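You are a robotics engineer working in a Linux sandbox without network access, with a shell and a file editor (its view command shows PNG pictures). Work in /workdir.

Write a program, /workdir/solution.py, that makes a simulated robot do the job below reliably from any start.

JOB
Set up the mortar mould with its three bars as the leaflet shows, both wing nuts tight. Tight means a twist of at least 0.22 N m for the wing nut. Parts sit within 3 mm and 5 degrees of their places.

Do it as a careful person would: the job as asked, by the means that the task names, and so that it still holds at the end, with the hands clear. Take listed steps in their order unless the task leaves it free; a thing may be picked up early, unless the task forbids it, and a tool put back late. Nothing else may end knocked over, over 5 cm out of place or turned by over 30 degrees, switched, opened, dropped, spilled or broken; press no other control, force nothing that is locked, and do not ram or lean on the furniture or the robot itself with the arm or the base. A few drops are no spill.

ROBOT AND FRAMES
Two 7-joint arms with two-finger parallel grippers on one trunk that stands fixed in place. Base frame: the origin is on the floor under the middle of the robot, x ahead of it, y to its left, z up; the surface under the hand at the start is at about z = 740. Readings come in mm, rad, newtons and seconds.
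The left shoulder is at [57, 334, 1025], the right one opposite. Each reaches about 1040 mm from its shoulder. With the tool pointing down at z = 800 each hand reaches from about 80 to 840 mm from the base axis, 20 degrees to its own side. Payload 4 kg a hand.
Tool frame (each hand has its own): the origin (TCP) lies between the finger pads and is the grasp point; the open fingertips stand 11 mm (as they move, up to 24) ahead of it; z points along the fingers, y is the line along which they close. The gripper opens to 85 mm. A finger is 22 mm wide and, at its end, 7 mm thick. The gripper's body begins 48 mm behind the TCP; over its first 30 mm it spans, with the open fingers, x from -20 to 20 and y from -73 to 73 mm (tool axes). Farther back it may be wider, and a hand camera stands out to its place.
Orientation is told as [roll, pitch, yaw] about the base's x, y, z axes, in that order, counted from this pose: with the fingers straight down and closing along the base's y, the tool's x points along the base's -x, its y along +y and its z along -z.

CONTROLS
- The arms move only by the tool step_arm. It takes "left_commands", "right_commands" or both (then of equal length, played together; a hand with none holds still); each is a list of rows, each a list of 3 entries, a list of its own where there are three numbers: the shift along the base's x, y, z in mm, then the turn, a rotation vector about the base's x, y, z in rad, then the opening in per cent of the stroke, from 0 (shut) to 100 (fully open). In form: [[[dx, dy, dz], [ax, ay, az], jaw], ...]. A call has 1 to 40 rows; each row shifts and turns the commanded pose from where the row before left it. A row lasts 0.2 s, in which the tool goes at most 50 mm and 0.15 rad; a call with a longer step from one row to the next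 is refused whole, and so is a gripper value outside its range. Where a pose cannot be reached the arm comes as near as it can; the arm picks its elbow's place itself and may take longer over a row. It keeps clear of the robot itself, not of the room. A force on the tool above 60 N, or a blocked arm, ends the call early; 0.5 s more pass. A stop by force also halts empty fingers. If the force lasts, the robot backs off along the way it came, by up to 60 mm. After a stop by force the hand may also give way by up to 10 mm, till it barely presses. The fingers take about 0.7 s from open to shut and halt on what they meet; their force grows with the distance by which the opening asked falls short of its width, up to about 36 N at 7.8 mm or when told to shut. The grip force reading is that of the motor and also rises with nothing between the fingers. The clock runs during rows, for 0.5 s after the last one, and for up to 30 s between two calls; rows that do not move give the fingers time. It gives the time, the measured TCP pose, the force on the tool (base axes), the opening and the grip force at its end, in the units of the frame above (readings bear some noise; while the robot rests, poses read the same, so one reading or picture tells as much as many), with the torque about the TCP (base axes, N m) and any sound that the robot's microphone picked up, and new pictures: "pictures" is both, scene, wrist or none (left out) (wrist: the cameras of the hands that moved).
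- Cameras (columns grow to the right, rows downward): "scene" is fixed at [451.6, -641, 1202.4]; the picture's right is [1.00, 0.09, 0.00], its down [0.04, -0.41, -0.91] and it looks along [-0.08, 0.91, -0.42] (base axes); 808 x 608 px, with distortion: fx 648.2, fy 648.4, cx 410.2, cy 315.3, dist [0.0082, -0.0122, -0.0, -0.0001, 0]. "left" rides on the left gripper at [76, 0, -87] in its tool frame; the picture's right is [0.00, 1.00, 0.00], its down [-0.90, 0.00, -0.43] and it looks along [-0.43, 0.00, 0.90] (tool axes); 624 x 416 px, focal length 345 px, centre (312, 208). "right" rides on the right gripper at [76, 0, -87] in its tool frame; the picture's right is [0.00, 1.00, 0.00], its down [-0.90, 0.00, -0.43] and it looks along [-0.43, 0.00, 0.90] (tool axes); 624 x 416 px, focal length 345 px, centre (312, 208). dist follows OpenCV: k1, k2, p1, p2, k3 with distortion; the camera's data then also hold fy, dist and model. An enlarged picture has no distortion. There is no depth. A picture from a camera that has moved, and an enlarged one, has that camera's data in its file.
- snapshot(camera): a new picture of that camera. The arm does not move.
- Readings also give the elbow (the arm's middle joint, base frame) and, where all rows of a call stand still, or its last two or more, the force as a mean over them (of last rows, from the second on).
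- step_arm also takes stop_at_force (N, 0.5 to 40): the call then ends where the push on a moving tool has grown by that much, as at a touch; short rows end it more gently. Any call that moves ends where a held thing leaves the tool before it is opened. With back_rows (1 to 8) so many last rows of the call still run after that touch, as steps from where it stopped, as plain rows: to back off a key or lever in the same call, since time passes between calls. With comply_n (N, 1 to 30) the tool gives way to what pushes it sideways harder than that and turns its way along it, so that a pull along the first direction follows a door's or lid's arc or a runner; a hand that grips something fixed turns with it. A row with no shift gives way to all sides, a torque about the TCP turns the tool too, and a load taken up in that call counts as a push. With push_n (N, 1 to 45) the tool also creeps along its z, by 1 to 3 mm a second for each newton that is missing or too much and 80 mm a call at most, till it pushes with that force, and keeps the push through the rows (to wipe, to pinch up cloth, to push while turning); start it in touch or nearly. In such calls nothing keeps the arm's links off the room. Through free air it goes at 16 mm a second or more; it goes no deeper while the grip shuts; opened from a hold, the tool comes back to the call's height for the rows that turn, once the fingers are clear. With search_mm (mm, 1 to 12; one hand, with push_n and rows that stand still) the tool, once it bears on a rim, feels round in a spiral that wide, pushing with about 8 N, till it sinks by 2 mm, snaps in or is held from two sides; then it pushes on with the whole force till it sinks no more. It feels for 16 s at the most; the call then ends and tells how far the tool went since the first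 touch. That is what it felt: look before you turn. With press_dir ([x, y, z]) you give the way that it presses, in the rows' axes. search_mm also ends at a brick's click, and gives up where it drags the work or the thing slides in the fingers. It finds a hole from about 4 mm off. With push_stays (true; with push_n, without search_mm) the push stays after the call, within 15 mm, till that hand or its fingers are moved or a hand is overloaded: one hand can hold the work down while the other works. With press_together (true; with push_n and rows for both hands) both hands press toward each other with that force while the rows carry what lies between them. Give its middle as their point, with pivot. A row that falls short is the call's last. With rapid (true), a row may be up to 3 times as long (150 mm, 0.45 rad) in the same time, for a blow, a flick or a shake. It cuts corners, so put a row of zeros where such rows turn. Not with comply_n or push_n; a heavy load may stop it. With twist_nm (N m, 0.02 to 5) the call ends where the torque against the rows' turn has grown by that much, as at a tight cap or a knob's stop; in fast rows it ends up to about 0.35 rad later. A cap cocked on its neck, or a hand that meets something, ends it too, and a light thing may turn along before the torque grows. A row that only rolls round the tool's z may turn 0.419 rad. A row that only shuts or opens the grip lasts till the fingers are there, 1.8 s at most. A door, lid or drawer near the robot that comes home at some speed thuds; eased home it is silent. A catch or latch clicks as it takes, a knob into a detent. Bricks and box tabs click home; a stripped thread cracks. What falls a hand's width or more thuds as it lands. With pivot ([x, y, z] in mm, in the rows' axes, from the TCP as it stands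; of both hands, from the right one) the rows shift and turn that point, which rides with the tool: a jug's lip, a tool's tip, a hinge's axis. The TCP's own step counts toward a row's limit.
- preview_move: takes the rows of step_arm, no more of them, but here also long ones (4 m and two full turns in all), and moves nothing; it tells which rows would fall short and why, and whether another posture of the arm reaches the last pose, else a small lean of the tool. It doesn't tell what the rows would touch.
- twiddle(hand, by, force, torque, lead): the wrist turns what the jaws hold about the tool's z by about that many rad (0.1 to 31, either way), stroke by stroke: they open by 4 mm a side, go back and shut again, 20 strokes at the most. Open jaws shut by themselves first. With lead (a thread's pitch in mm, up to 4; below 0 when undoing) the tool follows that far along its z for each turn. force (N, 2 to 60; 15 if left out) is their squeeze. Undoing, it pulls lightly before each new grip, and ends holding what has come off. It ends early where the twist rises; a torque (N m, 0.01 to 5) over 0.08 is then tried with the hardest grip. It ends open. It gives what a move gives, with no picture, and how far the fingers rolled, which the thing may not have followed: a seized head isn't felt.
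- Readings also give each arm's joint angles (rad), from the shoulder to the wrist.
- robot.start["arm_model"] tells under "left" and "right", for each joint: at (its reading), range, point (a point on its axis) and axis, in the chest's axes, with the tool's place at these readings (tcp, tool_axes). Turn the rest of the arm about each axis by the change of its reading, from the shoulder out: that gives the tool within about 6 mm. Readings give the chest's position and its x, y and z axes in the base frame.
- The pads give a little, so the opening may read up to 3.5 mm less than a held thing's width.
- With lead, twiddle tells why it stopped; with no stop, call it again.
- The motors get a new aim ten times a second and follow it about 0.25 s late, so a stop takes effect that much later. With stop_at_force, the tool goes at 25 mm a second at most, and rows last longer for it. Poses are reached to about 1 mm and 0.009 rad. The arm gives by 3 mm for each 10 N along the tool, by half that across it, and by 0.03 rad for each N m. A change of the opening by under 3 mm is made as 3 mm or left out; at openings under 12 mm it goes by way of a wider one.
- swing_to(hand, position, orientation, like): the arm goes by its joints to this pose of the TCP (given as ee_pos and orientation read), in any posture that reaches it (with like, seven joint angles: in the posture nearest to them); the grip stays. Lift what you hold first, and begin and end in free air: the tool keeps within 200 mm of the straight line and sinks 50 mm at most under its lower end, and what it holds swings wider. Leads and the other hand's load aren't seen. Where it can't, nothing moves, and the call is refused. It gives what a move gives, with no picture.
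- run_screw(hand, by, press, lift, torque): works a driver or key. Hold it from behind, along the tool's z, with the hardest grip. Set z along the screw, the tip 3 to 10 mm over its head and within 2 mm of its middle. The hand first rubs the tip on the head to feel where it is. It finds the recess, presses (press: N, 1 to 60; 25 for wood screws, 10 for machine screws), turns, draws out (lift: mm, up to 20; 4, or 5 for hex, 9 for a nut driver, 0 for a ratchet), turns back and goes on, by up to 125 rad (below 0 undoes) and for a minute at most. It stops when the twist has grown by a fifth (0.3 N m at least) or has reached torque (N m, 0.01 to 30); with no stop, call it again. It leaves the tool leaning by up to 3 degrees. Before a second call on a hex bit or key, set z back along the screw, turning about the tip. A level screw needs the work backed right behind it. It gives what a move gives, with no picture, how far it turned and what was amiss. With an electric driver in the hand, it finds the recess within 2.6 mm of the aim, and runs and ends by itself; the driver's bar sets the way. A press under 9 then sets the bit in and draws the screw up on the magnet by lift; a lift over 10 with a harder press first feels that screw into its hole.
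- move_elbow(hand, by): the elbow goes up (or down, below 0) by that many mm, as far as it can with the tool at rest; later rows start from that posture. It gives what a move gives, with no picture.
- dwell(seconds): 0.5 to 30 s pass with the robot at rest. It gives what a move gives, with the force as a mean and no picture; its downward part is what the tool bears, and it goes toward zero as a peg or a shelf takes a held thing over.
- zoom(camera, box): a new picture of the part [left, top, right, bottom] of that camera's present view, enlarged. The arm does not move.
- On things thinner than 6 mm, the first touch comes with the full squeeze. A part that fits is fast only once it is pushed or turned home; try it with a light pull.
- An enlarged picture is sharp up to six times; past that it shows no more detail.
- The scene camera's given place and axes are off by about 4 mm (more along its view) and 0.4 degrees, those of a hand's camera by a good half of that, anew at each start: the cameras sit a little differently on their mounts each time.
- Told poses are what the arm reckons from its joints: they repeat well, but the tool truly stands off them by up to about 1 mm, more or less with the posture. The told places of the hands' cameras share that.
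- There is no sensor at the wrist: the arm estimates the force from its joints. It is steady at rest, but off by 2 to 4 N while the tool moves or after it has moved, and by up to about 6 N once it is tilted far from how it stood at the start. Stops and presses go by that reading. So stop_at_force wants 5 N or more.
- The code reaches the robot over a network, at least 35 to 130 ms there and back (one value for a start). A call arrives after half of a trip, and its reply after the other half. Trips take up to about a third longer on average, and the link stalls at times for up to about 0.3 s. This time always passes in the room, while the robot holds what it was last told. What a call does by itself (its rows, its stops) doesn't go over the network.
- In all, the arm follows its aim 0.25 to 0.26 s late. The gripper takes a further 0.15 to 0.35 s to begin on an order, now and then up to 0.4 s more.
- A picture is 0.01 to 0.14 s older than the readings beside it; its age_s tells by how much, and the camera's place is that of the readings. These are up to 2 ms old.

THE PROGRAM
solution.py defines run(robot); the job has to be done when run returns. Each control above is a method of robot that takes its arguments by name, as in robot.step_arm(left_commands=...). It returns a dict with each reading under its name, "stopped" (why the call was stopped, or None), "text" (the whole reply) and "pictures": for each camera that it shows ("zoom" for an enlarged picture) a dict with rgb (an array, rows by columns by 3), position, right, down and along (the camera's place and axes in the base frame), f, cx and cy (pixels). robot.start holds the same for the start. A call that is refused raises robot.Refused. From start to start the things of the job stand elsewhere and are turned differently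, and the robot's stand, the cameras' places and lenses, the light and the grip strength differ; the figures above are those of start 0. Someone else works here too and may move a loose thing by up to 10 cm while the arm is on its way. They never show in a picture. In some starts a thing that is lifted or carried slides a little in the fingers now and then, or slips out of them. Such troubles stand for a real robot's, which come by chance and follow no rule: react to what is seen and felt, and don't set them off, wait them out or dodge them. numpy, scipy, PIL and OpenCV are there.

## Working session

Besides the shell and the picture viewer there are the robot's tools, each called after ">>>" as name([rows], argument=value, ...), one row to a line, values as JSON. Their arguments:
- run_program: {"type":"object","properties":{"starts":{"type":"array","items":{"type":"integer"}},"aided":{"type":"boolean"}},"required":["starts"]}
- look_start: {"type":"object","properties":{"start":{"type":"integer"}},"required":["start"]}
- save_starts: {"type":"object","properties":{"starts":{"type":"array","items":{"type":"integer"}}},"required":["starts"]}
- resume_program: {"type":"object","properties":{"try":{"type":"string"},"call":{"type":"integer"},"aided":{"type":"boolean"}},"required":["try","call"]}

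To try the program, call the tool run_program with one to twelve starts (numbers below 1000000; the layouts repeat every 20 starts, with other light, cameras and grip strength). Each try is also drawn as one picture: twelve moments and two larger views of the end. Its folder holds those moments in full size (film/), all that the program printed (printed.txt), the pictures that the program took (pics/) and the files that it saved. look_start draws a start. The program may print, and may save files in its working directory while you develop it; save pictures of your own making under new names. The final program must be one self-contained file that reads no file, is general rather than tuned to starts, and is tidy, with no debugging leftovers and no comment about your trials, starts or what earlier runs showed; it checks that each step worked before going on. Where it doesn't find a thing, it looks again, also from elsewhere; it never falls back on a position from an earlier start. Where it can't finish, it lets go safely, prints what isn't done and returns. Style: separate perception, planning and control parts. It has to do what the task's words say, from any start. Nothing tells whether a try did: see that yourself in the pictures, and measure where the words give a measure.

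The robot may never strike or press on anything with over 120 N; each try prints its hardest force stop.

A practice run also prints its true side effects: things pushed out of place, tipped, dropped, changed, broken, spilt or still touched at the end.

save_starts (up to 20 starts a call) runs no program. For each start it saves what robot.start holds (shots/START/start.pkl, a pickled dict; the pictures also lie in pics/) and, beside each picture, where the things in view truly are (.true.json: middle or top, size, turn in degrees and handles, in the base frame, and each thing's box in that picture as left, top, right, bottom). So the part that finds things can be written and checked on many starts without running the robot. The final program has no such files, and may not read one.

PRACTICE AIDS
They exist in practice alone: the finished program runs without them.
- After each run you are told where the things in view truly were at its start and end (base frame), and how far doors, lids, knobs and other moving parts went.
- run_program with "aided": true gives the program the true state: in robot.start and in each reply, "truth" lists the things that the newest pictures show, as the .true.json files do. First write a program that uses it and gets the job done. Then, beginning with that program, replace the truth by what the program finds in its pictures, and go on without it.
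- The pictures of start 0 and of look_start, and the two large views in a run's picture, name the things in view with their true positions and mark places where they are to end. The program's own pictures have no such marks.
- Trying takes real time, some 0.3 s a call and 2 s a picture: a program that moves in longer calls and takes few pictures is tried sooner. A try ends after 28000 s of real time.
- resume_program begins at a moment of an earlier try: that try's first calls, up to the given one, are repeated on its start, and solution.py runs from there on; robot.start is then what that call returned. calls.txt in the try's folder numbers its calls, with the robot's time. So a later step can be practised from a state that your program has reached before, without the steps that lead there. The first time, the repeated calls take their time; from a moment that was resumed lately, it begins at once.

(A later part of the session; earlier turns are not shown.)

```bash
cd /workdir && cat src/60_arm.py src/90_main.py; cat dev/harness.py; cat dev/ed.py
```

```text
# ======================================================================================
# Control: one arm with its gripper and camera
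# ======================================================================================

ROW_SHIFT, ROW_TURN, ROLL_TURN, MOST_ROWS = 40.0, 0.14, 0.4, 40
USUAL_POSTURE = [0.0, 0.4, 0.0, 1.5, 0.0, 1.3, 0.0]


class Setback(Exception):
    """A step did not work out; it may be tried again. tries is how many of the step's this uses up."""

    def __init__(self, reason, tries=1):
        super().__init__(reason)
        self.tries = tries


class Arm:
    def __init__(self, robot, side):
        self.robot, self.side = robot, side
        self.reach = Reach(robot.start, side)
        self.read(robot.start)
        self.aim, self.jaw = self.tool, 100.0
        self.load = self.grip = self.hold = self.origin = None
        picture = robot.start["pictures"][side]
        axes = np.column_stack([picture[key] for key in ("right", "down", "along")])
        told = pose(picture["position"], Rotation.from_matrix(axes).as_matrix())
        self.camera = Camera(inverse(self.tool) @ told)

    def read(self, reply):
        value = lambda name: reply[f"{self.side}_{name}"]
        axes = Rotation.from_euler("xyz", value("orientation")).as_matrix()
        self.tool = pose(value("ee_pos"), axes) @ DOWN
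        self.joints, self.elbow = np.array(value("joint angles")), np.array(value("elbow"))
        self.force, self.moment = np.array(value("ft_force")), np.array(value("moment"))
        self.opening, self.squeeze = value("opening"), value("finger_force")
        self.stopped, self.text = reply["stopped"], reply["text"]

    def call(self, control, **arguments):
        try:
            self.read(getattr(self.robot, control)(**arguments))
        except self.robot.Refused as refusal:
            raise Setback(f"the {self.side} arm refused: {refusal}") from None

    def swing(self, goal):
        """Goes by the joints, and ends with the elbow up."""
        angles = Rotation.from_matrix((goal @ inverse(DOWN))[:3, :3]).as_euler("xyz")
        self.call("swing_to", hand=self.side, position=place_of(goal).tolist(), orientation=angles.tolist(),
                  like=USUAL_POSTURE)
        self.aim = self.tool

    def keep_elbow_up(self):
        """The elbow drifts outward as the arm works, and would come near what stands beside it."""
        sag = self.reach.sag(self.tool, self.elbow)
        if sag > 20:
            self.call("move_elbow", hand=self.side, by=float(sag - 3))

    def rows(self, poses, pace=ROW_SHIFT, swing=ROW_TURN):
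        rows, last = [], self.aim
        for goal in poses:
            move, spin = goal[:3, 3] - last[:3, 3], turn_between(last, goal)
            count = max(1, int(np.ceil(max(np.linalg.norm(move) / pace,
                                           np.linalg.norm(spin) / swing) - 1e-6)))
            rows += [[(move / count).tolist(), (spin / count).tolist(), self.jaw]] * count
            last = goal
        return rows

    def play(self, rows, **options):
        """Runs the rows. Tells whether they ran to their end, and not to a touch or twist asked for."""
        for first in range(0, len(rows), MOST_ROWS):
            part = rows[first:first + MOST_ROWS]
            self.call("step_arm", **{f"{self.side}_commands": part}, **options)
            short, dropped = "out of reach" in self.text, self.load and not self.holding()
            if short:
                self.reach.troubles.append(self.tool)
            if self.stopped or short or dropped:
                self.aim = self.tool
                if dropped or short or not {"stop_at_force", "twist_nm", "search_mm"} & set(options):
                    reason = f"the {self.load.name} slipped out" if dropped else self.stopped or "out of reach"
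                    raise Setback(f"the {self.side} arm stopped: {reason}")
                return False
            for move, spin, _ in part:
                self.aim = pose(self.aim[:3, 3] + move, (turn(spin) @ self.aim)[:3, :3])
        return True

    def can_follow(self, poses):
        """Whether the arm could go through the poses from where it is; nothing moves."""
        rows = self.rows(poses[::-1 - len(poses) // MOST_ROWS][::-1], np.inf, np.pi)
        with suppress(self.robot.Refused):
            return "fall short" not in self.robot.preview_move(**{f"{self.side}_commands": rows})["text"]
        return True

    def holding(self):
        return abs(self.opening - self.grip.width + 1.0) < 4.0 and "left the tool" not in (self.stopped or "")

    def move(self, *poses, pace=ROW_SHIFT, swing=ROW_TURN, **options):
        """Goes through the poses and waits at the last one until the arm has settled."""
        return self.play(self.rows([*poses, poses[-1], poses[-1]], pace, swing), **options)

    def trim(self, goal):
        """Moves until the measured pose is as near to the goal as the arm's steps allow."""
        for _ in range(3):
            if (np.abs(goal[:3, 3] - self.tool[:3, 3]).max() < 0.6
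                    and np.abs(turn_between(self.tool, goal)).max() < 0.006):
                break
            self.aim = self.tool
            self.move(goal, pace=10)

    def rest(self, rows=2, **options):
        return self.play([[[0, 0, 0], [0, 0, 0], self.jaw]] * rows, **options)

    def feel_in(self, radius):
        """Feels for the hole round the spot where the load bears, and lowers it in."""
        self.rest(3, push_n=8, search_mm=radius, press_dir=[0, 0, -1])
        self.aim = self.tool

    def set_jaws(self, opening):
        self.jaw = float(np.clip(100 * opening / FULL_OPENING, 0, 100))

    def work_jaws(self, opening):
        self.set_jaws(opening)
        self.rest(3)

    def roll(self, angle, pace=ROLL_TURN, **options):
        """Turns about the tool's z, clockwise as seen from behind."""
        count = int(np.ceil(abs(angle) / pace))
        return self.play([[[0, 0, 0], (self.aim[:3, 2] * angle / count).tolist(), self.jaw]] * count, **options)

    def view(self, picture):
        return View(picture, self.tool, self.camera, self.opening)

    def look(self):
        return self.view(self.robot.snapshot(camera=self.side)["pictures"][self.side])


def run(robot):
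    job = Job(robot)
    tasks = job.tasks()
    while tasks and job.carry_out(*tasks[0]):
        tasks.pop(0)
    job.withdraw()
    print("Not done: " + "; ".join(title for title, _ in tasks) if tasks else "The mould is set up.")
exec(open('/workdir/dev/load.py').read())
import traceback,functools
LOG=open('log.txt','a');STATE={'calls':0,'t':0,'n':0,'depth':0,'keep':True}
def fmt(a):
    if isinstance(a,(float,np.floating)):return '%.2f'%a
    if isinstance(a,(Thing,Shape)):return a.name
    if isinstance(a,Arm):return a.side[0].upper()
    if isinstance(a,Step):return a.title
    if isinstance(a,np.ndarray) and a.shape==(4,4):return P(a)
    if isinstance(a,Grip):return 'grip'+P(a.hold)
    if isinstance(a,(list,tuple)) and a and isinstance(a[0],(Thing,Shape)):return '/'.join(x.name for x in a)
    return str(a)
def log(*a):print('%d %.0fs'%(STATE['calls'],STATE['t']),*map(fmt,a),file=LOG,flush=True)
def print_(*a,**k):
    if not k:log('PRINT',*a)
    _print(*a,**k)
import builtins;_print=builtins.print;print=print_
_fit=fit
def fit(shape,frame,views,*a,**k):
    f=_fit(shape,frame,views,*a,**k)
    if len(views)==1 and shape.name!='pads' and not(len(a) and a[0] is ON_STUD and f.support<.68):
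        fr=sys._getframe(1)
        while fr.f_code.co_name in('<genexpr>','fit_either_way','fit_over_seat','best_of','fitted'):fr=fr.f_back
        others=k.get('others',a[1] if len(a)>1 else ())
        STATE['n']+=1
        log('  #%d'%STATE['n'],fr.f_code.co_name,shape.name,'sup %.2f n%d'%(f.support,f.seen),np.round(six(inverse(frame)@f.frame),1))
        if STATE['keep']:
            os.makedirs('dbg',exist_ok=True)
            cv2.imwrite('dbg/%03d.jpg'%STATE['n'],draw(views[0],[Trace(views[0],shape,f.frame,others).search(2)],1.5),[1,80])
            pickle.dump(dict(call=STATE['calls'],view={**pack(views[0]),'rgb':None,'png':cv2.imencode('.png',views[0].rgb.astype(np.uint8))[1]},shape=shape.name,frame=frame,result=f.frame,others=[(s.corners.astype('f4'),s.planes.astype('f4')) for s in others]),open('dbg/%03d.pkl'%STATE['n'],'wb'))
    return f
def wrap_method(cls,name,before=None,after=None):
    f=getattr(cls,name)
    def g(self,*a,**k):
        if before:before(self,*a,**k)
        t=time.process_time();out=f(self,*a,**k);STATE['dt']=time.process_time()-t
        if after:after(out,self,*a,**k)
        return out
    setattr(cls,name,g)
def state(arm):return 'F%s M%s op%.1f q7 %.2f'%(np.round(arm.force,1),np.round(arm.moment,2),arm.opening,arm.joints[6])
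def keep_views(bench,views,area):
    STATE['rev']=STATE.get('rev',0)+1
    pickle.dump(dict(views=[pack(v) for v in views],area=area,bench=dump_bench(bench),truth=STATE.get('truth')),open('revise%d.pkl'%STATE['rev'],'wb'))
    log('revise%d'%STATE['rev'],'edge',bench.left_edge,len(views),'views; lost',[t.name for t in bench.lost] if len(bench.lost)<9 else 'all')
_accept=Bench.accept
def accept(self,s,views,*a):
    s=list(s);before=list(self.lost);so=self.solids();s2=[(m*colour_match(x,views,so),x) for m,x in s];_accept(self,s,views,*a);s=sorted(s2,key=lambda p:-p[0])
    got=[t for t in before if t not in self.lost];used=[any(x.frame is t.frame for t in got) for m,x in s]
    if s:log('  accept','; '.join('%s %.2f %s'%(x.name,m,P(x.frame) if len(before)<5 else '') for (m,x),u in zip(s,used) if u),'| rejected',' '.join('%s %.2f'%(x.name,m) for (m,x) in [p for p,u in zip(s,used) if not u][:3]))
Bench.accept=accept
wrap_method(Bench,'revise',keep_views,lambda o,b,*a:log('  revised in %.0fs; lost'%STATE['dt'],[t.name for t in b.lost]))
wrap_method(Bench,'above_seat',None,lambda o,b,t,*a:log('  above_seat',t,o))
wrap_method(Job,'plan',None,lambda o,j,*a:log('plan %.1fs'%STATE['dt'],*((o.thing,o.side,o.cost,o.grip,o.goal) if o else ('none',a[0]))))
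wrap_method(Job,'pick',None,lambda o,j,p:log('picked',state(j.arms[p.side])))
wrap_method(Job,'drag',lambda j,t:log('drag',t,t.frame),lambda o,j,t:log('dragged to',t.frame))
wrap_method(Job,'set_down',None,lambda o,j,arm,g:log('set down',g,g.frame))
wrap_method(Job,'insert',None,lambda o,j,arm,step,seat:log('inserted',np.round(six(inverse(j.bench.base.frame@seat)@arm.tool@inverse(arm.hold)),1),state(arm)))
wrap_method(Job,'screw',lambda j,*a:STATE.update(c0=STATE['calls']),lambda o,j,arm,*a:log('  screwed: twist %.2f in %d calls'%(o,STATE['calls']-STATE['c0'])))
DROP={'first':0,'again':0,'rng':None,'done':0}
_go=Job.go
def go(self,arm,goal):
    rng=DROP['rng']
    if arm.load and rng and DROP['done']<2 and rng.random()<(DROP['again'] if DROP['done'] else DROP['first']):
        DROP['done']+=1
        poses=route(arm.reach,arm.aim,goal,arm.joints[6],self.room(arm.load),arm.opening,arm.load.shape.solids_at(inverse(arm.hold)))
        rows=arm.rows(poses+[goal]*3);k=int(rng.integers(0,len(rows)-2)) if rng.random()>DROP.get('late',0) else int(rng.integers(max(0,len(rows)-14),len(rows)-3))
        arm.set_jaws(arm.grip.width+14);rows=rows[:k]+[[m,s,arm.jaw] for m,s,_ in rows[k:k+3]]
        log('DROP',arm.load,'at row',k)
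        arm.play(rows);raise Setback('injected drop went unnoticed')
    _go(self,arm,goal)
Job.go=go
class Proxy:
    def __init__(s,r):s.r=r;s.start=r.start;s.Refused=r.Refused
    def __getattr__(s,n):
        f=getattr(s.r,n)
        def g(**k):
            STATE['calls']+=1;out=f(**k);STATE['t']=out.get('time',STATE['t']);STATE['last']=out
            if out.get('truth'):STATE['truth']=out['truth']
            side='left' if 'left_commands' in k else 'right'
            if out.get('stopped') or 'out of reach' in out.get('text',''):log('  !',n,out.get('stopped'),[l for l in out['text'].split('\n') if 'reach' in l],out.get(side+'_ee_pos'),out.get(side+'_ft_force'),'reach' in out['text'] and out.get(side+'_joint angles'))
            if 'search_mm' in k:log('  search',[l for l in out['text'].split('\n') if not l.startswith(('left','right','chest','time'))],out[side+'_ee_pos'])
            if n=='preview_move' and 'short' in out['text']:log('  preview',out['text'])
            STATE['elbow']=max(STATE.get('elbow',0),out.get('left_elbow',[0,0])[1])
            heard=[l for l in out.get('text','').split('\n') if 'sound' in l or 'heard' in l]
            if heard:log('  ~',heard)
            return out
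        return g
def save(job,tag):
    d=dict(calls=STATE['calls'],start={k:v for k,v in job.start.items() if k!='truth'},bench=dump_bench(job.bench),measurer=job.measurer and job.measurer.side,
      arms={s:dict(aim=a.aim,jaw=a.jaw,lens=a.camera.lens,wood=a.camera.wood) for s,a in job.arms.items()})
    d['start']['pictures']={c:{k:v for k,v in p.items() if k!='rgb'} for c,p in d['start']['pictures'].items()}
    pickle.dump(d,open(f'ck_{tag}.pkl','wb'))
def begin(robot,ck=None):
    r=Proxy(robot)
    if ck is None:
        job=Job(r);job.start=r.start;return job
    d=pickle.load(open(ck,'rb'));r.start=d['start'];job=Job(r);job.start=r.start;STATE['calls']=d['calls']
    job.bench=load_bench(d['bench']);job.measurer=job.arms.get(d['measurer']);job.reaches['left'].leftmost=job.reaches['right'].leftmost=job.bench.left_edge-110
    for s,a in job.arms.items():
        x=d['arms'][s];a.aim,a.jaw,a.camera.lens,a.camera.wood=x['aim'],x['jaw'],x['lens'],x['wood']
        a.rest(1)
    return job
def with_drops(robot,salt,first=.7,again=.2,late=0):
    DROP.update(first=first,again=again,late=late,rng=np.random.default_rng([salt,int(robot.start['pictures']['left']['rgb'].sum())]))
def dev_run(robot,ck=None,first=0,last=99,prepare=None):
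    try:
        job=begin(robot,ck);steps=job.tasks()[first:last]
        if prepare:prepare(job)
        while steps:
            DROP['done']=0;save(job,first);log('==',first,steps[0][0]);first+=1
            if not job.carry_out(*steps[0]):break
            steps.pop(0)
        job.withdraw()
        print("Not done: " + "; ".join(t for t,_ in steps) if steps else "The mould is set up.")
        log('cpu',time.process_time(),'elbow y',STATE['elbow'],'edge',job.bench.left_edge)
    except Exception:log(traceback.format_exc());_print('CRASH')
def sub(p,*pairs):
    p='/workdir/'+p;s=open(p).read()
    for a,b in pairs:
        assert s.count(a)==1,(p,a,s.count(a))
        s=s.replace(a,b)
    open(p,'w').write(s)
def cut(p,a,b,new):
    p='/workdir/'+p;s=open(p).read();i=s.index(a);j=s.index(b,i) if b else len(s);open(p,'w').write(s[:i]+new+s[j:])
B='src/40_bench.py';Pn='src/50_planning.py';A='src/60_arm.py';J='src/70_job.py';M='src/25_models.py';V='src/30_vision.py';S='src/35_search.py';H='dev/harness.py'
```

```bash
cd /workdir && cat src/50_planning.py
```

```text
# ======================================================================================
# Planning: reach, clearance, routes and grips
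# ======================================================================================

DOWN = pose(axes=np.diag([-1.0, 1.0, -1.0]))


def raised(frame, height):
    return shift(z=height) @ frame


class Reach:
    """Where an arm's wrist can go, with the elbow up and leaning a little outward."""

    UPPER_ARM, FOREARM, HAND = 420.8, 314.4, 309.5
    LEAN = 10 * DEG

    def __init__(self, start, side):
        self.model = start["arm_model"][side]
        self.chest = pose(start["chest position"], np.array(start["chest axes"]).T)
        self.shoulder = apply(self.chest, np.mean(self.model["point"][1:2], axis=0))
        self.sign = 1 if side == "left" else -1
        self.leftmost = abs(self.shoulder[1])
        self.troubles = []

    def wrist(self, tool):
        """The wrist's distance from the shoulder, its bend and the axis that it bends about."""
        way = tool[:3, 3] - self.HAND * tool[:3, 2] - self.shoulder
        span, ahead = np.linalg.norm(way), unit(way)
        up = unit(Z - ahead * ahead[2])
        outward = np.cos(self.LEAN) * up + self.sign * np.sin(self.LEAN) * np.cross(up, ahead)
        cosine = np.clip((self.UPPER_ARM ** 2 + span ** 2 - self.FOREARM ** 2)
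                         / (2 * self.UPPER_ARM * span), -1, 1)
        elbow = self.UPPER_ARM * (cosine * ahead + np.sqrt(1 - cosine ** 2) * outward)
        forearm = unit(way - elbow)
        return span, np.arccos(forearm @ tool[:3, 2]), unit(np.cross(forearm, tool[:3, 2]))

    def roll(self, tool):
        """The last joint's angle about the tool's z; it cannot pass through half a turn."""
        hinge = self.wrist(tool)[2]
        return np.arctan2(-hinge @ tool[:3, 0], -hinge @ tool[:3, 1])

    def sag(self, tool, elbow):
        """How much higher the elbow could stand with the tool where it is."""
        ahead = unit(tool[:3, 3] - self.HAND * tool[:3, 2] - self.shoulder)
        spoke = elbow - self.shoulder - ahead * ((elbow - self.shoulder) @ ahead)
        return np.linalg.norm(spoke) * np.linalg.norm(ahead[:2]) - spoke[2]

    def strain(self, tool):
        """0 for an easy pose, 1 at the edge of what the arm can do; more where it has had trouble."""
        span, bend, _ = self.wrist(tool)
        across = max(-self.sign * (tool[1, 3] - back * tool[1, 2]) for back in (0, self.HAND))
        troubles = sum(distance(tool, other) < 80 and angle_between(tool, other) < 0.3 for other in self.troubles)
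        return 0.4 * troubles + max(0.0, (span - 640) / 85, (320 - span) / 65, (bend - 1.7) / 0.3, (0.7 - bend) / 0.45,
                                    (abs(self.roll(tool)) - 2.5) / 0.75, (across - 210) / 150)

    def path(self, start, goal, joint):
        """Poses on the way, turning the way round that the last joint allows."""
        first = self.roll(start)
        first = self.sign * joint + wrap(first - self.sign * joint)
        last = self.roll(goal)
        tilt = np.cross(start[:3, 2], goal[:3, 2])
        tilt = unit(tilt) * np.arctan2(np.linalg.norm(tilt), start[:3, 2] @ goal[:3, 2])
        count = 2 + int(distance(start, goal) / 60 + (abs(last - first) + np.linalg.norm(tilt)) / 0.3)
        poses = []
        for part in np.arange(1, count + 1) / count:
            tool = turn(part * tilt) @ start
            tool[:3, 3] = start[:3, 3] + part * (goal[:3, 3] - start[:3, 3])
            poses.append(tool @ turn((first + part * (last - first) - self.roll(tool)) * Z))
        return poses

    def eased(self, tool):
        """The pose, moved sideways as far as it takes to bring it well within reach."""
        tool = shift(y=min(0.0, self.leftmost - tool[1, 3])) @ tool
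        way = tool[:3, 3] - self.HAND * tool[:3, 2] - self.shoulder
        span = np.clip(np.linalg.norm(way), 300.0, 712.0)
        outward = np.sqrt(max(span ** 2 - way[2] ** 2, 0.0)) - np.linalg.norm(way[:2])
        return pose(outward * unit(way * (1, 1, 0))) @ tool


@lru_cache(maxsize=None)
def hand_solids(opening):
    """The hand's bodies, each with the berth that it is to be given."""
    return ([(solid, 0.0) for solid in finger_solids(opening)]
            + [(solid, 5.0) for solid in WRIST_SOLIDS])


class Room:
    """The free room above the table and short of its left end, between the given things."""

    BRUSH = 1.2  # Fingertips may come this much nearer to a level top than to an edge.

    def __init__(self, things, table=-np.inf, left_end=np.inf, spots=None):
        self.table, self.left_end, self.spots = table, left_end, spots
        self.points = np.vstack([thing.skin() for thing in things] + [(0, 0, 0)])
        self.big = [solid for thing in things for solid in thing.solids()
                    if np.ptp(solid.corners, axis=0)[:2].min() > 40]

    def clearance(self, tool, opening, load=()):
        """How far the hand, with its load (solids in the tool frame), is from touching anything."""
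        bodies = hand_solids(round(opening)) + [(solid, 0.0) for solid in load]
        points = apply(inverse(tool), self.points[np.abs(self.points - tool[:3, 3]).max(axis=1) < 260])
        corners = apply(tool, np.vstack([solid.corners for solid, _ in bodies]))
        berths = np.concatenate([[berth - self.BRUSH] * len(solid.corners) for solid, berth in bodies])
        least = min(60.0, (corners[:, 2] - self.table - berths).min(), self.left_end - corners[:, 1].max(),
                    *((big.gap(corners) - berths).min() for big in self.big))
        for solid, berth in bodies:
            low, high = solid.corners.min(axis=0) - 30, solid.corners.max(axis=0) + 30
            near = points[np.all((points > low) & (points < high), axis=1)]
            least = min(least, solid.gap(near).min(initial=60.0) - berth)
        return least

    def overhead(self, tool):
        """How far the tool has to rise to have its fingers well above all that is near them."""
        near = np.linalg.norm((self.points - tool[:3, 3])[:, :2], axis=1) < 45
        return 30.0 + self.points[near, 2].max(initial=tool[2, 3]) - tool[2, 3]

    def resting_places(self, shape, rest, near):
        """Poses in which a shape can be left on one of the handiest of the bare spots."""
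        spots = self.spots
        gaps = np.array([np.linalg.norm((self.points - spot)[:, :2], axis=1).min() for spot in spots])
        cost = (np.linalg.norm(spots - near, axis=1) / 300 + np.maximum(110 - gaps, 0) / 20
                + np.linalg.norm((spots[:, :2] - (450, 50)) / (150, 400), axis=1) ** 2)
        frames = []
        for _ in range(6):
            spot = spots[np.argmin(cost)]
            cost += 2 * np.exp(-np.sum((spots - spot) ** 2, axis=1) / 70 ** 2)
            frames += [level(*spot, yaw * DEG) @ rest for yaw in range(0, 360, 30)]
        return [frame for frame in frames
                if min(solid.gap(self.points).min() for solid in shape.solids_at(frame)) > 20]


def in_steps(poses, step=25.0):
    """The poses with others between them."""
    result = []
    for start, goal in zip(poses, poses[1:]):
        count = 1 + int(max(distance(start, goal), 140 * angle_between(start, goal)) / step)
        for part in np.arange(1, count + 1) / count:
            result.append(pose(place_of(start) + part * (place_of(goal) - place_of(start)),
                               (turn(part * turn_between(start, goal)) @ start)[:3, :3]))
    return result


def route(reach, start, goal, joint, room, opening, load=()):
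    """Up, across and down, as low as leaves everything a good berth. None if there is no such way."""
    for height in min(start[2, 3], goal[2, 3]) + np.array([0, 15, 30, 50, 75, 100, 130, 170, 220, 280, 340]):
        first, last = (reach.eased(raised(end, max(0.0, height - end[2, 3]))) for end in (start, goal))
        across = [first] + [reach.eased(tool) for tool in reach.path(first, last, joint)]
        if all(room.clearance(tool, opening, load) > 12 for tool in in_steps(across)):
            return [raised(start, min(20.0, first[2, 3] - start[2, 3])), *across,
                    raised(goal, min(20.0, last[2, 3] - goal[2, 3])), goal]
    return None


@dataclass
class Grip:
    """hold is the tool's pose in the thing's frame; the jaws come at the opening. In a grip that is
    not firm the thing may pivot, and so is not to be turned over."""
    hold: np.ndarray
    width: float
    opening: float
    cost: float
    firm: bool = True

    @property
    def release(self):
        return min(self.opening, self.width + 8.0)


def pinch(centre, yaw, tilt, width, floor):
    """The tool round the centre, closing across the yaw, leaning by the tilt about the line that
    it closes along, and as deep as brings the pads' lowest corner to the height floor."""
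    tool = level(*centre, yaw) @ DOWN @ turn(tilt * Y)
    corner = centre[2] + fingertip(width) * tool[2, 2] - 11.0 * abs(tool[2, 0])
    return tool @ shift(z=(floor - corner) / tool[2, 2])


def top_grips(width, height, floor, yaws, offsets=(0,), tilts=(0, 10, 20, 30), spare=16.0):
    return [Grip(pinch((side * offset, 0, height), yaw * DEG, lean * tilt * DEG, width, floor),
                 width, width + spare, offset / 40 + tilt / 25)
            for yaw in yaws for offset in offsets for side in ((-1, 1) if offset else (1,))
            for tilt in tilts for lean in ((-1, 1) if tilt else (1,))]


GRIPS = {
    WALL: top_grips(12.0, 28, 15, (0, 180), (0, 20, 40)),
    DIVIDER: top_grips(8.0, 34, 27, (90, 270), tilts=(0, 10, 20)),
    FRAME: top_grips(56.0, 10, 4, (0, 180), (0, 20, 40)),
    GUIDE: top_grips(18.0, 8, 3, (0, 180), (0, 20, 40)),
    NUT: top_grips(2 * BOSS_RADIUS, 8, 3, (0, 180), tilts=(0,), spare=14.0),
    **dict.fromkeys(BARS, top_grips(17.0, 68, 61, range(0, 360, 30), tilts=(0, 15, 30))),
}

# Where else a part can be pinched: a point between the pads, the way they close and its width there.
PINCHES = {
    WALL: [((x, 0, 20), *across) for x in (0, -30, 30) for across in ((Y, 12.0), (Z, 40.0))],
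    DIVIDER: [((0, 0, 26), Y, 46.7), ((0, 0, 32), X, 7.7)]
    + [((0, 6 * side, 20), Z, 39.8) for side in (-1, 1)] + [((0, 16 * side, 20), X, 7.7) for side in (-1, 1)],
    FRAME: [((x, 0, 8), Y, 56.0) for x in (0, -40, 40)]
    + [((0, 24.5 * side, 8), *across) for side in (-1, 1) for across in ((Y, 7.0), (Z, 16.0))],
    GUIDE: [((x, 0, 6), *across) for x in (0, -30, 30, -65, 65) for across in ((Y, 18.0), (Z, 12.0))],
    NUT: [((0, 0, 18), X, 39.6), ((0, 0, 6), Y, 2 * BOSS_RADIUS), ((0, 0, 9), Z, 19.5)],
    **dict.fromkeys(BARS, [((0, 0, 67), turn(angle * DEG * Z)[:3, 0], 17.0) for angle in range(0, 180, 30)]),
}
LEANS = (0, -15, 15, -30, 30, -40, 40, -45, 45, -50, 50, -58, 58)

# The ways to leave a part on the table; a regrip in each of them leads on to an earlier one.
RESTS = {
    WALL: [pose(), on_end(WALL), LYING_WALL, LYING_WALL @ turn(np.pi * Z)],
    DIVIDER: [pose(), LYING_DIVIDER],
    FRAME: [pose(), on_end(FRAME), shift(0, 8, 28) @ ON_SIDE],
    GUIDE: [pose(), on_end(GUIDE), LYING_GUIDE],
    NUT: [pose(), LYING_NUT],
    **dict.fromkeys(BARS, [LYING_BAR]),
}


def building_grips(thing):
    """Grips that leave room for the fingers when the part is in the mould."""
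    return GRIPS[thing.shape] + (free_grips(thing) if thing.shape in BARS else [])


def any_grips(thing):
    return GRIPS[thing.shape] + free_grips(thing)


def scant_grips(thing):
    """Grips for a tight corner: the jaws open less, and the pads take less of the thing."""
    def bite(hold, width):
        pad = lattice((10, 2), 0, (8, 2), 0, 0, 0)[:, :3] + (fingertip(width) - 9) * Z
        return min(sum(np.sum(solid.gap(apply(hold, pad + side * (width / 2 - 2) * Y)) < 0)
                       for solid in thing.shape.solids) for side in (-1, 1))

    grips = []
    for grip, across, back in itertools.product(any_grips(thing), (0, -7, 7), range(0, 28, 3)):
        hold = grip.hold @ shift(x=across, z=-back)
        if 5 <= (taken := bite(hold, grip.width)) <= (30 if back else np.inf):
            grips.append(Grip(hold, grip.width, grip.width + 6, grip.cost + 8 / taken, False))
    return grips


def free_grips(thing, spare=12.0):
    """Grips on a thing however it lies, with the pads' low corner round the pinch's point and as
    deep as stays above the thing's underside."""
    grips, skin, own = [], thing.skin(), Room([thing])
    for (contact, axis, width), side in itertools.product(PINCHES[thing.shape], (-1, 1)):
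        point, closing = apply(thing.frame, contact), side * thing.frame[:3, :3] @ axis
        if abs(closing[2]) > 0.7:
            continue
        ahead = unit(closing * closing[2] - Z)
        floor = skin[np.linalg.norm((skin - point)[:, :2], axis=1) < width / 2 + 14, 2].min() + 0.2
        tips = np.vstack([solid.corners for opening in (width, width + spare) for solid in finger_solids(opening)])
        for lean in LEANS:
            tool = pose(point, np.column_stack([np.cross(closing, ahead), closing, ahead])) @ turn(lean * DEG * Y)
            tool = tool @ shift(x=np.sign(tool[2, 0]) * min(6.0, abs(lean) / 5), z=-fingertip(width))
            depth = min(10.0, (floor - apply(tool, tips)[:, 2].min()) / tool[2, 2])
            tool = tool @ shift(z=depth)
            if depth > -2.0 and own.clearance(tool, width + spare) > 1.0:
                cost = 0.5 + np.linalg.norm(contact[:2]) / 15 + max(0.0, 3.0 - depth) / 6
                grips.append(Grip(inverse(thing.frame) @ tool, width, width + spare, cost, contact[0] == 0))
    return grips


@dataclass
class Transfer:
    """Which hand takes which thing, seen as lying in the frame, with which grip, and to which of
    the poses that it may end in: the goal's index, the pose itself and the height of entry."""
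    thing: Thing
    frame: np.ndarray
    side: str
    grip: Grip
    cost: float
    goal: int = None
    end: np.ndarray = None
    entry: float = None


def plan_transfer(reaches, thing, room, goals, entry, grips_on):
    """The easiest way to take the thing up and to set it down from entry above one of the goals."""
    def strain(side, frame, grip, height):
        tool = frame @ grip.hold
        height = max(height, apply(frame, shape.skin)[:, 2].max() + 30 - tool[2, 3])
        most = max(reaches[side].strain(raised(tool, up)) for up in (0, height))
        return 2 * most ** 2 if most < 1 else np.inf

    def cramp(tool, grip, wide):
        """What it costs that the hand has little room; without end if it has none."""
        least = min(room.clearance(raised(tool, up), opening)
                    for up, opening in ((0, grip.width), (0, wide), (20, wide)))
        return max(0.0, 2.4 - least) if least > 0.8 else np.inf

    takes, shape = [], thing.shape
    for frame in likenesses(shape, thing.frame) if goals else ():
        for grip in grips_on(Thing(shape, frame)):
            tool = frame @ grip.hold
            leans = 1 + np.array([tool[2, 2], (goals[0] @ grip.hold)[2, 2]])
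            if leans.max() < 0.52 and (grip.firm or frame[2, :3] @ goals[0][2, :3] > 0.7):
                cost = grip.cost + 3 * leans @ leans + cramp(tool, grip, grip.opening)
                takes += [Transfer(thing, frame, side, grip, cost + strain(side, frame, grip, thing.lift()))
                          for side in reaches]
    best, least = None, np.inf
    for take in sorted(takes, key=lambda take: take.cost):
        for index, goal in enumerate(goals):
            if take.cost >= least:
                return best
            cost = take.cost + strain(take.side, goal, take.grip, entry)
            if cost < least:
                cost += cramp(goal @ take.grip.hold, take.grip, take.grip.release)
            if cost < least:
                best, least = replace(take, cost=cost, goal=index, end=goal, entry=entry), cost
    return best


def plan_drag(reaches, thing, room):
    """Which hand can press on the thing with shut fingers, from where, and the shift that draws
    it farthest into the open. None if there is no such way."""
    def gap(move):
        return min(solid.gap(room.points - move).min() for solid in thing.solids())

    def free(side, tool, move):
        return all(reaches[side].strain(tool) < 0.9 and room.clearance(tool, 0) > 1.5
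                   for tool in (raised(tool, 20), tool, pose(move / 2) @ tool, pose(move) @ tool))

    def top_over(point):
        shares = [solid.entry(point + 500 * Z, point[None])[0] for solid in thing.solids()]
        return point + 500 * (1 - min(shares)) * Z

    moves = [length * turn(angle * DEG * Z)[:3, 0] for length in (40, 80) for angle in range(0, 360, 20)]
    moves = [move for move in moves if min(gap(part * move) for part in (0.1, 0.3, 0.6, 1)) > min(gap(0), 1) - 1
             and np.linalg.norm(room.spots - thing.middle() - move, axis=1).min() < 120]
    inner = [solid.corners.mean(axis=0) for solid in thing.solids()] + list(apply(thing.frame, thing.shape.core))
    spots = [top_over(point) for point in sorted(inner, key=lambda point: np.linalg.norm(point - thing.middle()))]
    own = Room([thing])
    presses = [level(*spot, yaw * DEG) @ DOWN @ turn(lean * DEG * Y) @ shift(x=11 * np.sign(lean), z=-fingertip(0))
               for lean in (0, -20, 20, -35, 35) for spot in spots for yaw in range(0, 360, 30)]
    presses = [tool for tool in presses if own.clearance(raised(tool, 5), 0) > 0 and room.clearance(tool, 0) > 1.5]
    moves.sort(key=lambda move: np.linalg.norm(move) / 20 - min(gap(move), 50))
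    return next(((side, tool, move) for move in moves[:8] for tool in presses for side in reaches
                 if free(side, tool, move)), None)


CLEAR_OF_WINGS = 48.0


def plan_strokes(reach, room, tool):
    """The tool, turned about its z to where it has most ease and room for half a turn onward."""
    def trouble(start):
        least = min(room.clearance(raised(start, 4) @ turn(angle * Z), CLEAR_OF_WINGS)
                    for angle in np.linspace(0, np.pi, 7))
        off = abs(reach.roll(start) + np.pi / 2)
        return off + max(0.0, 6.0 - least) + 100 * (off > 1.1)
    return min((tool @ turn(angle * DEG * Z) for angle in range(0, 360, 10)), key=trouble)


@dataclass
class Step:
    """One part to build in. Its seats, in the base's frame, are all equally right; the marks are
    the parts that show where they are. It meets the mould at entry above its seat, and may be let
    go once it is depth further in."""
    title: str
    shape: Shape
    seats: list
    marks: tuple
    entry: float
    depth: float


def seats_at(x, z, ways=2):
    return [level(x, 0, z, way * 2 * np.pi / ways) for way in range(ways)]


STEPS = (
    [Step("a wall on its pins", WALL, [level(0, y, PLATE_TOP, yaw)], (BASE,), 12, 12)
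     for y, yaw in ((PIN_Y, np.pi), (-PIN_Y, 0))]
    + [Step("a divider in its grooves", DIVIDER, seats_at(x, PLATE_TOP), (WALL,), 40, 18) for x in GROOVES]
    + [Step("the hopper frame", FRAME, seats_at(0, WALL_TOP), (BASE, WALL), 44, 44),
       Step("the bar guide", GUIDE, seats_at(0, FRAME_TOP), (BASE, FRAME), 28, 28)]
    + [Step("a wing nut on its stud", NUT, seats_at(x, GUIDE_TOP, 12), (BASE, FRAME, GUIDE), 16, 7)
       for x in (-STUD_X, STUD_X)]
    + [Step(f"the {shape.name} in its hole", shape, seats_at(x, GUIDE_TOP - COLLAR_LOW, 12), (GUIDE,), 58, 40)
       for shape, x in zip((BLACK_BAR, YELLOW_BAR, BLACK_BAR), BAR_HOLES)])
```

```bash
cd /workdir && cat src/25_models.py; cat dev/load.py
```

```text
# A part's frame has its origin under its middle, x along its length and z up as it is built in.
PLATE_TOP, WALL_TOP, FRAME_TOP, GUIDE_TOP, STUD_TOP = 12.0, 52.0, 68.0, 80.0, 96.0
STUD_X, PIN_X, PIN_Y, PIN_TOP = 110.0, 86.0, 26.0, 24.0
GROOVES = (-72.0, -24.0, 24.0, 72.0)
BAR_HOLES = (-48.0, 0.0, 48.0)
COLLAR_LOW, COLLAR_HIGH = 58.0, 76.0
RACK_SLOTS, HOLDER_HOLES, HOLDER_FLOOR = (-66.0, -22.0, 22.0, 66.0), (-55.0, 0.0, 55.0), 6.0
WING = [(7.0, 2.6), (18.1, 8.4), (19.8, 20.3), (13.0, 21.2), (6.7, 11.2)]
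BOSS_RADIUS, BOSS_HEIGHT = 8.4, 11.2
THREAD_PITCH = 1.25


def base_shape():
    shape = Shape("mould base").prism(rectangle(127.6, 49.6), 0, PLATE_TOP)
    for end in (-1, 1):
        stud = (end * STUD_X, 0)
        shape.rod(stud, PLATE_TOP, STUD_TOP - 1, 3.95, rims=(False, False), tag="stud")
        shape.rod(stud, STUD_TOP - 1, STUD_TOP, 3.9, 3.1, rims=(False, True), tag="stud")
        for side in (-1, 1):
            pin = (end * PIN_X, side * PIN_Y)
            shape.rod(pin, PLATE_TOP, PIN_TOP - 4, 3, rims=(False, False), tag="pin")
            shape.rod(pin, PIN_TOP - 4, PIN_TOP, 3, 1.75, rims=(False, True), tag="pin")
    return shape


def wall_shape():
    """The grooves are on the side of positive y."""
    outline = [(-94, -6), (94, -6), (94, 6)]
    for x in GROOVES[::-1]:
        outline += [(x + 4.25, 6), (x + 4.25, 2), (x - 4.25, 2), (x - 4.25, 6)]
    shape = Shape("wall", 2.0).prism(outline + [(-94, 6)], 0, 40)
    for end in (-1, 1):
        shape.hole((end * PIN_X, 0, 39.8), 3.3).hole((end * PIN_X, 0, 0.2), 3.3, facing=-1)
    return shape


def frame_shape():
    half = [(98, -28), (122, -12), (122, 12), (98, 28)]
    shape = Shape("hopper frame").prism(half + [(-x, -y) for x, y in half], 0, 16, solid=False)
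    shape.prism(rectangle(68, 21)[::-1], 0, 16, tag="window", solid=False)
    for end in (-1, 1):
        shape.hole((end * STUD_X, 0, 15.2), 4.5).hole((end * STUD_X, 0, 0.8), 4.5, facing=-1)
        shape.solids.append(block((-68, 68), (21 * end, 28 * end), (0, 16)))
        shape.solids.append(Solid([(end * x, y, z) for x, y in half + [(68, 28), (68, -28)]
                                   for z in (0, 15.3)]))
    return shape


def guide_shape():
    shape = Shape("bar guide").prism(rectangle(122, 9), 0, 12, solid=False)
    shape.solids.append(block((-122, 122), (-9, 9), (0, 11.3)))
    for x in (-STUD_X, *BAR_HOLES, STUD_X):
        shape.hole((x, 0, 11.2), 4.5).hole((x, 0, 0.8), 4.5, facing=-1)
    return shape


def bar_shape(name):
    shape = Shape(name, 2.0).rod((0, 0), 0, COLLAR_LOW, 3.8, rims=(True, False), tag="shank")
    shape.rod((0, 0), COLLAR_LOW + 0.5, COLLAR_HIGH - 0.5, 8.4, tag="collar")
    return shape.rod((0, 0), COLLAR_HIGH - 0.5, 83.6, 4.0, rims=(False, True), tag="head")


def nut_shape():
    """The wings stand along x."""
    shape = Shape("wing nut", 1.5).rod((0, 0), 0.2, BOSS_HEIGHT - 0.2, BOSS_RADIUS, tag="boss")
    shape.hole((0, 0, BOSS_HEIGHT - 0.2), 4.4).hole((0, 0, 0.2), 4.4, facing=-1)
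    for yaw in (0, np.pi):
        shape.prism(WING, -2.1, 2.1, tag="wing", frame=turn(yaw * Z) @ turn(90 * DEG * X))
    return shape


def rack_shape():
    comb = [(-90, 0), (90, 0), (90, 18)]
    for x in RACK_SLOTS[::-1]:
        comb += [(x + 4.7, 18), (x + 4.7, HOLDER_FLOOR), (x - 4.7, HOLDER_FLOOR), (x - 4.7, 18)]
    return Shape("divider holder").prism(comb + [(-90, 18)], -30, 30, frame=turn(90 * DEG * X))


BASE, WALL, FRAME, GUIDE, NUT = base_shape(), wall_shape(), frame_shape(), guide_shape(), nut_shape()
DIVIDER = Shape("divider", 2.0).prism(rectangle(3.85, 23.35), 0.1, 39.9)
BLACK_BAR, YELLOW_BAR = bar_shape("black bar"), bar_shape("yellow bar")
BARS = (BLACK_BAR, YELLOW_BAR)
RACK, HOLDER = rack_shape(), Shape("bar holder").prism(rectangle(77, 26), 0, 32)

LEAFLET = Shape("leaflet", 8.0).prism([(0, 0), (193, 0), (153, 265)], -210, 210,
                                      frame=pose(axes=np.column_stack([Y, Z, X])))

FULL_OPENING = 85.0


def fingertip(opening):
    """How far the fingertips stand ahead of the TCP."""
    return np.sqrt(57.5 ** 2 - (opening / 2 - 5.6) ** 2) - 33.0


def pads_shape(opening):
    """The edges of the finger pads that the hand's own camera sees, in the tool frame."""
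    shape, tip = Shape("pads", 1.5), fingertip(opening)
    for side in (-1, 1):
        face = side * opening / 2
        for y in (face + side * 1.4, face + side * 6.6):
            shape.mark((11, y, tip - 36), (11, y, tip - 4), X)
        shape.mark((-11, face, tip - 34), (-11, face, tip - 5), -side * Y)
        shape.mark((-7, face, tip), (7, face, tip), -side * Y)
    return shape


def finger_solids(opening):
    """The fingers and their links in the tool frame."""
    face, tip = opening / 2, fingertip(opening)
    sections = (
        (11.0, [(face, tip), (face + 7.5, tip), (face, tip - 38), (face + 13, tip - 24),
                (face + 14, tip - 38)]),
        (13.5, [(face + 2, tip - 38), (face + 15, tip - 33), (face + 31, tip - 47),
                (face + 31, tip - 56), (face + 2, tip - 50)]),
        (19.5, [(face + 1.5, tip - 41), (face + 12, tip - 41), (face + 30, tip - 54),
                (min(face + 58, 70), -80), (8, -80)]))
    return [Solid([(x, side * y, z) for x in (-half, half) for y, z in section])
            for side in (-1, 1) for half, section in sections]


PALM = block((-20, 20), (-38, 38), (-100, -54))
WRIST_SOLIDS = [PALM, drum(39, (-150, -96)), drum(48, (-350, -150)),
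                block((30, 102), (-24, 24), (-130, -70)), block((0, 85), (-48, 48), (-215, -155))]
import glob as _g, pickle, sys, os, json, time
for _f in sorted(_g.glob('/workdir/src/[0-8]*.py')):exec(compile(open(_f).read(),_f,'exec'))
sys.path.insert(0,'/workdir/dev');from mont import mont
import warnings;warnings.filterwarnings('ignore','Gimbal')
np.set_printoptions(precision=2,suppress=True,linewidth=170)
def draw(v,trs=(),s=1,solids=()):
    im=cv2.resize(v.rgb.astype(np.uint8)[:,:,::-1],None,fx=s,fy=s,interpolation=cv2.INTER_CUBIC)
    for so in solids:
        c=so.corners; loc=apply(inverse(v.frame),c)
        if (loc[:,2]<3).any():continue
        h=cv2.convexHull(np.round((v.pixels(c)+.5)*s).astype(np.int32));cv2.polylines(im,[h],True,(255,255,0),1)
    for t in trs:
        for p,q,w in zip(t.pixels,t.targets,t.weights):
            c=(0,255,0) if w>0 and np.linalg.norm(p-q)<1 else (0,0,255)
            cv2.circle(im,tuple(np.round(((p+.5)*s-.5)*16).astype(int)),int(11*max(1,s*.7)),c,-1,cv2.LINE_AA,4)
    return im
def P(T):
    return '[%.1f %.1f %.1f | %s]'%(*T[:3,3],' '.join('%.1f'%a for a in Rotation.from_matrix(T[:3,:3]).as_euler('xyz')/DEG))
def pack(v):return dict(rgb=v.rgb.astype(np.uint8),f=v.focal,cx=v.centre[0]+.5,cy=v.centre[1]+.5,tool=v.tool,lens=inverse(v.tool)@v.frame,opening=v.opening,wood=v.camera.wood)
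def unpack(d,cam=None):return View(d,d['tool'],cam or Camera(d['lens'],d.get('wood')),d['opening'])
def truth(s):
    th={}
    for c in('scene','left','right'):
        for t in json.load(open(f'/workdir/shots/{s%20}/pics/000_{c}.true.json'))['things']:
            th[(t['name'],tuple(t['centre']))]=t
    return list(th.values())

def load_survey(path):
    D=pickle.load(open(path,'rb'));V={}
    for side in D:
        cam=Camera(D[side][0]['lens']);V[side]=[unpack(d,cam) for d in D[side]];cam.wood=wood_colour(V[side])
    return V
def six(T):return np.r_[T[:3,3],Rotation.from_matrix(T[:3,:3]).as_rotvec()*1000]
SHAPES={s.name:s for s in(BASE,WALL,FRAME,GUIDE,NUT,DIVIDER,BLACK_BAR,YELLOW_BAR,RACK,HOLDER,LEAFLET)}
def dump_bench(b):
    T=b.things+b.lost
    return dict(table=b.table,spots=b.spots,edge=b.left_edge,top=None if b.top is None else b.top.planes,n=len(b.things),things=[(t.name,t.frame,T.index(t.holder) if t.holder else None,t.seat) for t in T])
def load_bench(d):
    b=Bench();b.table,b.spots,b.left_edge=d['table'],d['spots'],d.get('edge',600);T=[Thing(SHAPES[n],f,None,s) for n,f,h,s in d['things']]
    for t,x in zip(T,d['things']):t.holder=None if x[2] is None else T[x[2]]
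    b.top=Solid([[0,0,0]],d['top']) if d.get('top') is not None else block((240,1000),(-500,b.left_edge+10),(735,745))
    b.things,b.lost=T[:d['n']],T[d['n']:];b.base=[t for t in T if t.shape is BASE][0];return b
def load_dbg(path):
    d=pickle.load(open(path,'rb'));v=d['view']
    if v['rgb'] is None:v['rgb']=cv2.imdecode(v['png'],1)
    d['view']=unpack(v);d['others']=[Solid(c,p.astype(float)) for c,p in d['others']];return d
def plan_map(b,path='/tmp/a.png',extra=(),s=1.0,area=((150,-450),(1000,750))):
    (x0,y0),(x1,y1)=area;im=np.full((int((x1-x0)*s),int((y1-y0)*s),3),255,np.uint8)
    px=lambda p:np.round(np.column_stack([(y1-p[:,1])*s,(x1-p[:,0])*s])).astype(np.int32)
    for p in px(b.spots):cv2.circle(im,tuple(p),1,(0,160,0),-1)
    for t in b.things:
        for so in t.solids():cv2.polylines(im,[cv2.convexHull(px(so.corners))],True,(0,0,0),1)
    for so in extra:cv2.polylines(im,[cv2.convexHull(px(so.corners))],True,(0,0,255),1)
    if path:cv2.imwrite(path,im)
    return im
def offline_job(ck):
    d=pickle.load(open(ck,'rb'))
    class R:start=d['start']
    j=Job(R);j.bench=load_bench(d['bench'])
    for r in j.reaches.values():r.leftmost=j.bench.left_edge-110
    return j
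```

```bash
cd /workdir && ./devsol "exec(open('/workdir/dev/x_nut.py').read(),globals());trial(*setup(robot,12),39.6,40,0,True,(41,0))"; grep -n "^66[0-9] \|^65[0-9] \|^67[0-9] " runs/030_start8/log.txt | cut -c1-220 | head -30
```

```text
exec(open('/workdir/dev/harness.py').read())
def run(robot):
    exec(open('/workdir/dev/x_nut.py').read(),globals());trial(*setup(robot,12),39.6,40,0,True,(41,0))
679:665 1504s revise12 edge 580.00 3 views; lost ['wing nut']
680:665 1504s   accept wing nut 0.37 [512.2 144.5 748.4 | -90.0 0.0 117.4] | rejected wing nut 0.12 wing nut 0.11 wing nut 0.11
681:665 1504s   revised in 12s; lost []
682:665 1504s plan 0.0s none wing nut
683:665 1504s plan 0.3s wing nut right 2.25 grip[-0.0 -14.8 26.3 | 180.0 40.0 -90.0] 31
684:665 1504s plan 0.0s wing nut left 0.00 grip[0.0 0.0 27.4 | 180.0 0.0 180.0] 0
685:673 1536s   #213 follow wing nut sup 0.66 n100 [-0.4  0.2  0.  -0.   3.7 -0. ]
686:673 1536s   #214 follow wing nut sup 0.75 n132 [-0.4 -0.  -0.1 -0.2  0.5  0. ]
687:673 1536s   #215 follow wing nut sup 0.74 n119 [-0.4  0.3 -0.  -0.6  3.3  0. ]
688:673 1536s   #216 follow wing nut sup 0.68 n114 [-0.4  0.2 -0.2  1.4  7.8 -0. ]
689:673 1536s   #217 follow wing nut sup 0.61 n134 [-0.4  0.2 -0.3 -0.8 -2.3 -0. ]
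690:675 1539s   #218 follow wing nut sup 0.55 n141 [ 0.2  0.4 -0.1 -0.   4.7 -0. ]
691:675 1539s   #219 follow wing nut sup 0.67 n161 [-0.2  0.1  0.1 -1.5  4.   0. ]
692:675 1539s   #220 follow wing nut sup 0.63 n165 [-0.8  0.9 -0.4 -0.3  1.5 -0. ]
693:675 1539s   #221 follow wing nut sup 0.54 n172 [ 0.3  1.  -0.4  0.1  1.3  0. ]
694:675 1539s   #222 follow wing nut sup 0.61 n164 [-0.   1.1 -0.5  1.   2.9 -0. ]
695:677 1544s PRINT Setback with a wing nut on its stud: the fingers missed the wing nut.
```

>>> resume_program(try="030_start8", call=665, aided=true)

```text
start 8: the program ran to its end; ended at 1557 s after 24 calls; force stops 0; side effects: bm nut0 is still touched; picture: runs/031_start8/film.png
truly, at the start (base frame, mm): mould base middle [623.0, 96.0, 788.0], turned -71.0 degrees; grooved wall middle [421.0, 417.0, 760.0], turned 95.0 degrees; grooved wall middle [468.0, 322.0, 760.0], turned -96.0 degrees; brass divider middle [427.0, -117.0, 766.0], turned -82.0 degrees; brass divider middle [434.0, -160.0, 766.0], turned -82.0 degrees; brass divider middle [440.0, -204.0, 766.0], turned -82.0 degrees; brass divider middle [446.0, -247.0, 766.0], turned -82.0 degrees; red hopper frame middle [731.0, 407.0, 748.0], turned -163.0 degrees; blue bar guide middle [438.0, 79.0, 746.0], turned -84.0 degrees; black collared bar middle [655.0, -186.0, 788.0], turned -92.0 degrees; yellow collared bar middle [652.0, -241.0, 788.0], turned -92.0 degrees; black collared bar middle [657.0, -131.0, 788.0], turned -92.0 degrees; wing nut middle [369.0, 113.0, 748.0], turned -133.0 degrees; wing nut middle [519.0, -137.0, 748.0], turned 7.0 degrees; divider holder middle [437.0, -182.0, 749.0], turned -82.0 degrees; bar holder middle [655.0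, -186.0, 756.0], turned -92.0 degrees
truly, at the end (base frame, mm): mould base middle [624.0, 96.0, 788.0], turned -72.0 degrees; grooved wall middle [599.0, 88.0, 772.0], turned -72.0 degrees; grooved wall middle [649.0, 104.0, 772.0], turned 108.0 degrees; brass divider middle [647.0, 28.0, 772.0], turned 108.0 degrees; brass divider middle [632.0, 73.0, 772.0], turned -72.0 degrees; brass divider middle [617.0, 119.0, 772.0], turned -71.0 degrees; brass divider middle [601.0, 164.0, 772.0], turned -72.0 degrees; red hopper frame middle [624.0, 95.0, 800.0], turned -72.0 degrees; blue bar guide middle [624.0, 96.0, 814.0], turned 109.0 degrees; black collared bar middle [655.0, -186.0, 788.0], turned -92.0 degrees; yellow collared bar middle [652.0, -241.0, 788.0], turned -92.0 degrees; black collared bar middle [657.0, -131.0, 788.0], turned -92.0 degrees; wing nut middle [501.0, 138.0, 772.0], turned 93.0 degrees; wing nut middle [658.0, -9.0, 832.0], turned 124.0 degrees; divider holder middle [437.0, -182.0, 749.0], turned -82.0 degrees; bar holder middle [655.0, -186.0, 756.0], turned -92.0 degrees
at [493.7 134.2 765.4 | 179.8 40.3 -152.1] low 2.2 [-0.3 -1.6  1.4]
   1 low 1.2 [ 0.3 -1.8  1.5]
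   2 low 0.2 [ 0.2 -1.5  1.9]
   3 low -0.2 [ 0.  -1.2  3. ]
   4 low -0.2 [ 0.  -1.2  4.3]
   5 low -0.2 [-0.5 -1.9  5.8]
   6 low -0.3 [-0.9 -2.4  7.3]
  asked 41 opening 41.3 low 1.3 [-0.1 -1.3  0.3]
  asked 0 opening 16.8 low 0.1 [ 0.2 -1.6  1. ]
  lifted 16.8
```

```bash
cd /workdir && ls runs/031_start8; cp runs/031_start8/x.png /tmp/x.png
```

```text
calls.txt
film
film.png
log.txt
pics
printed.txt
revise1.pkl
solution.py
x.png
```

View /workdir/runs/031_start8/x.png

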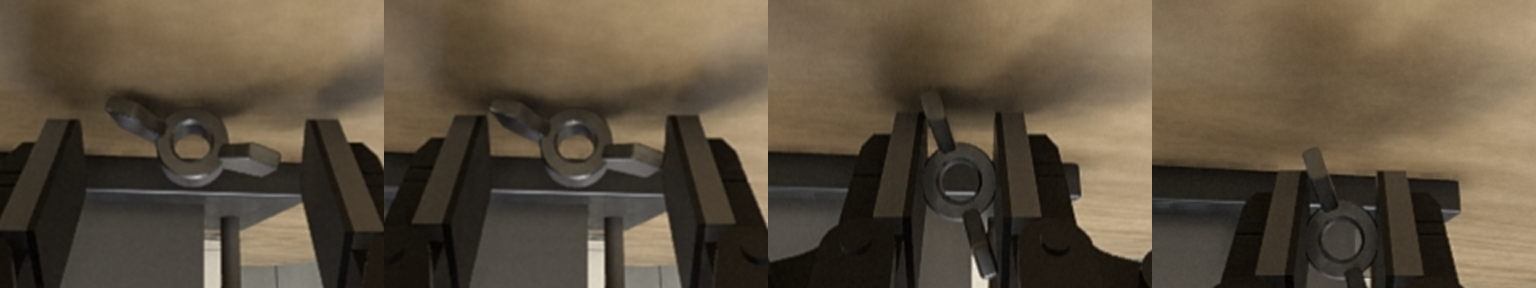

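```bash
cd /workdir && ./devsol "exec(open('/workdir/dev/x_nut.py').read(),globals());trial(*setup(robot,12),19.5,0,0,False,(22,0))"
```

```text
exec(open('/workdir/dev/harness.py').read())
def run(robot):
    exec(open('/workdir/dev/x_nut.py').read(),globals());trial(*setup(robot,12),19.5,0,0,False,(22,0))
```

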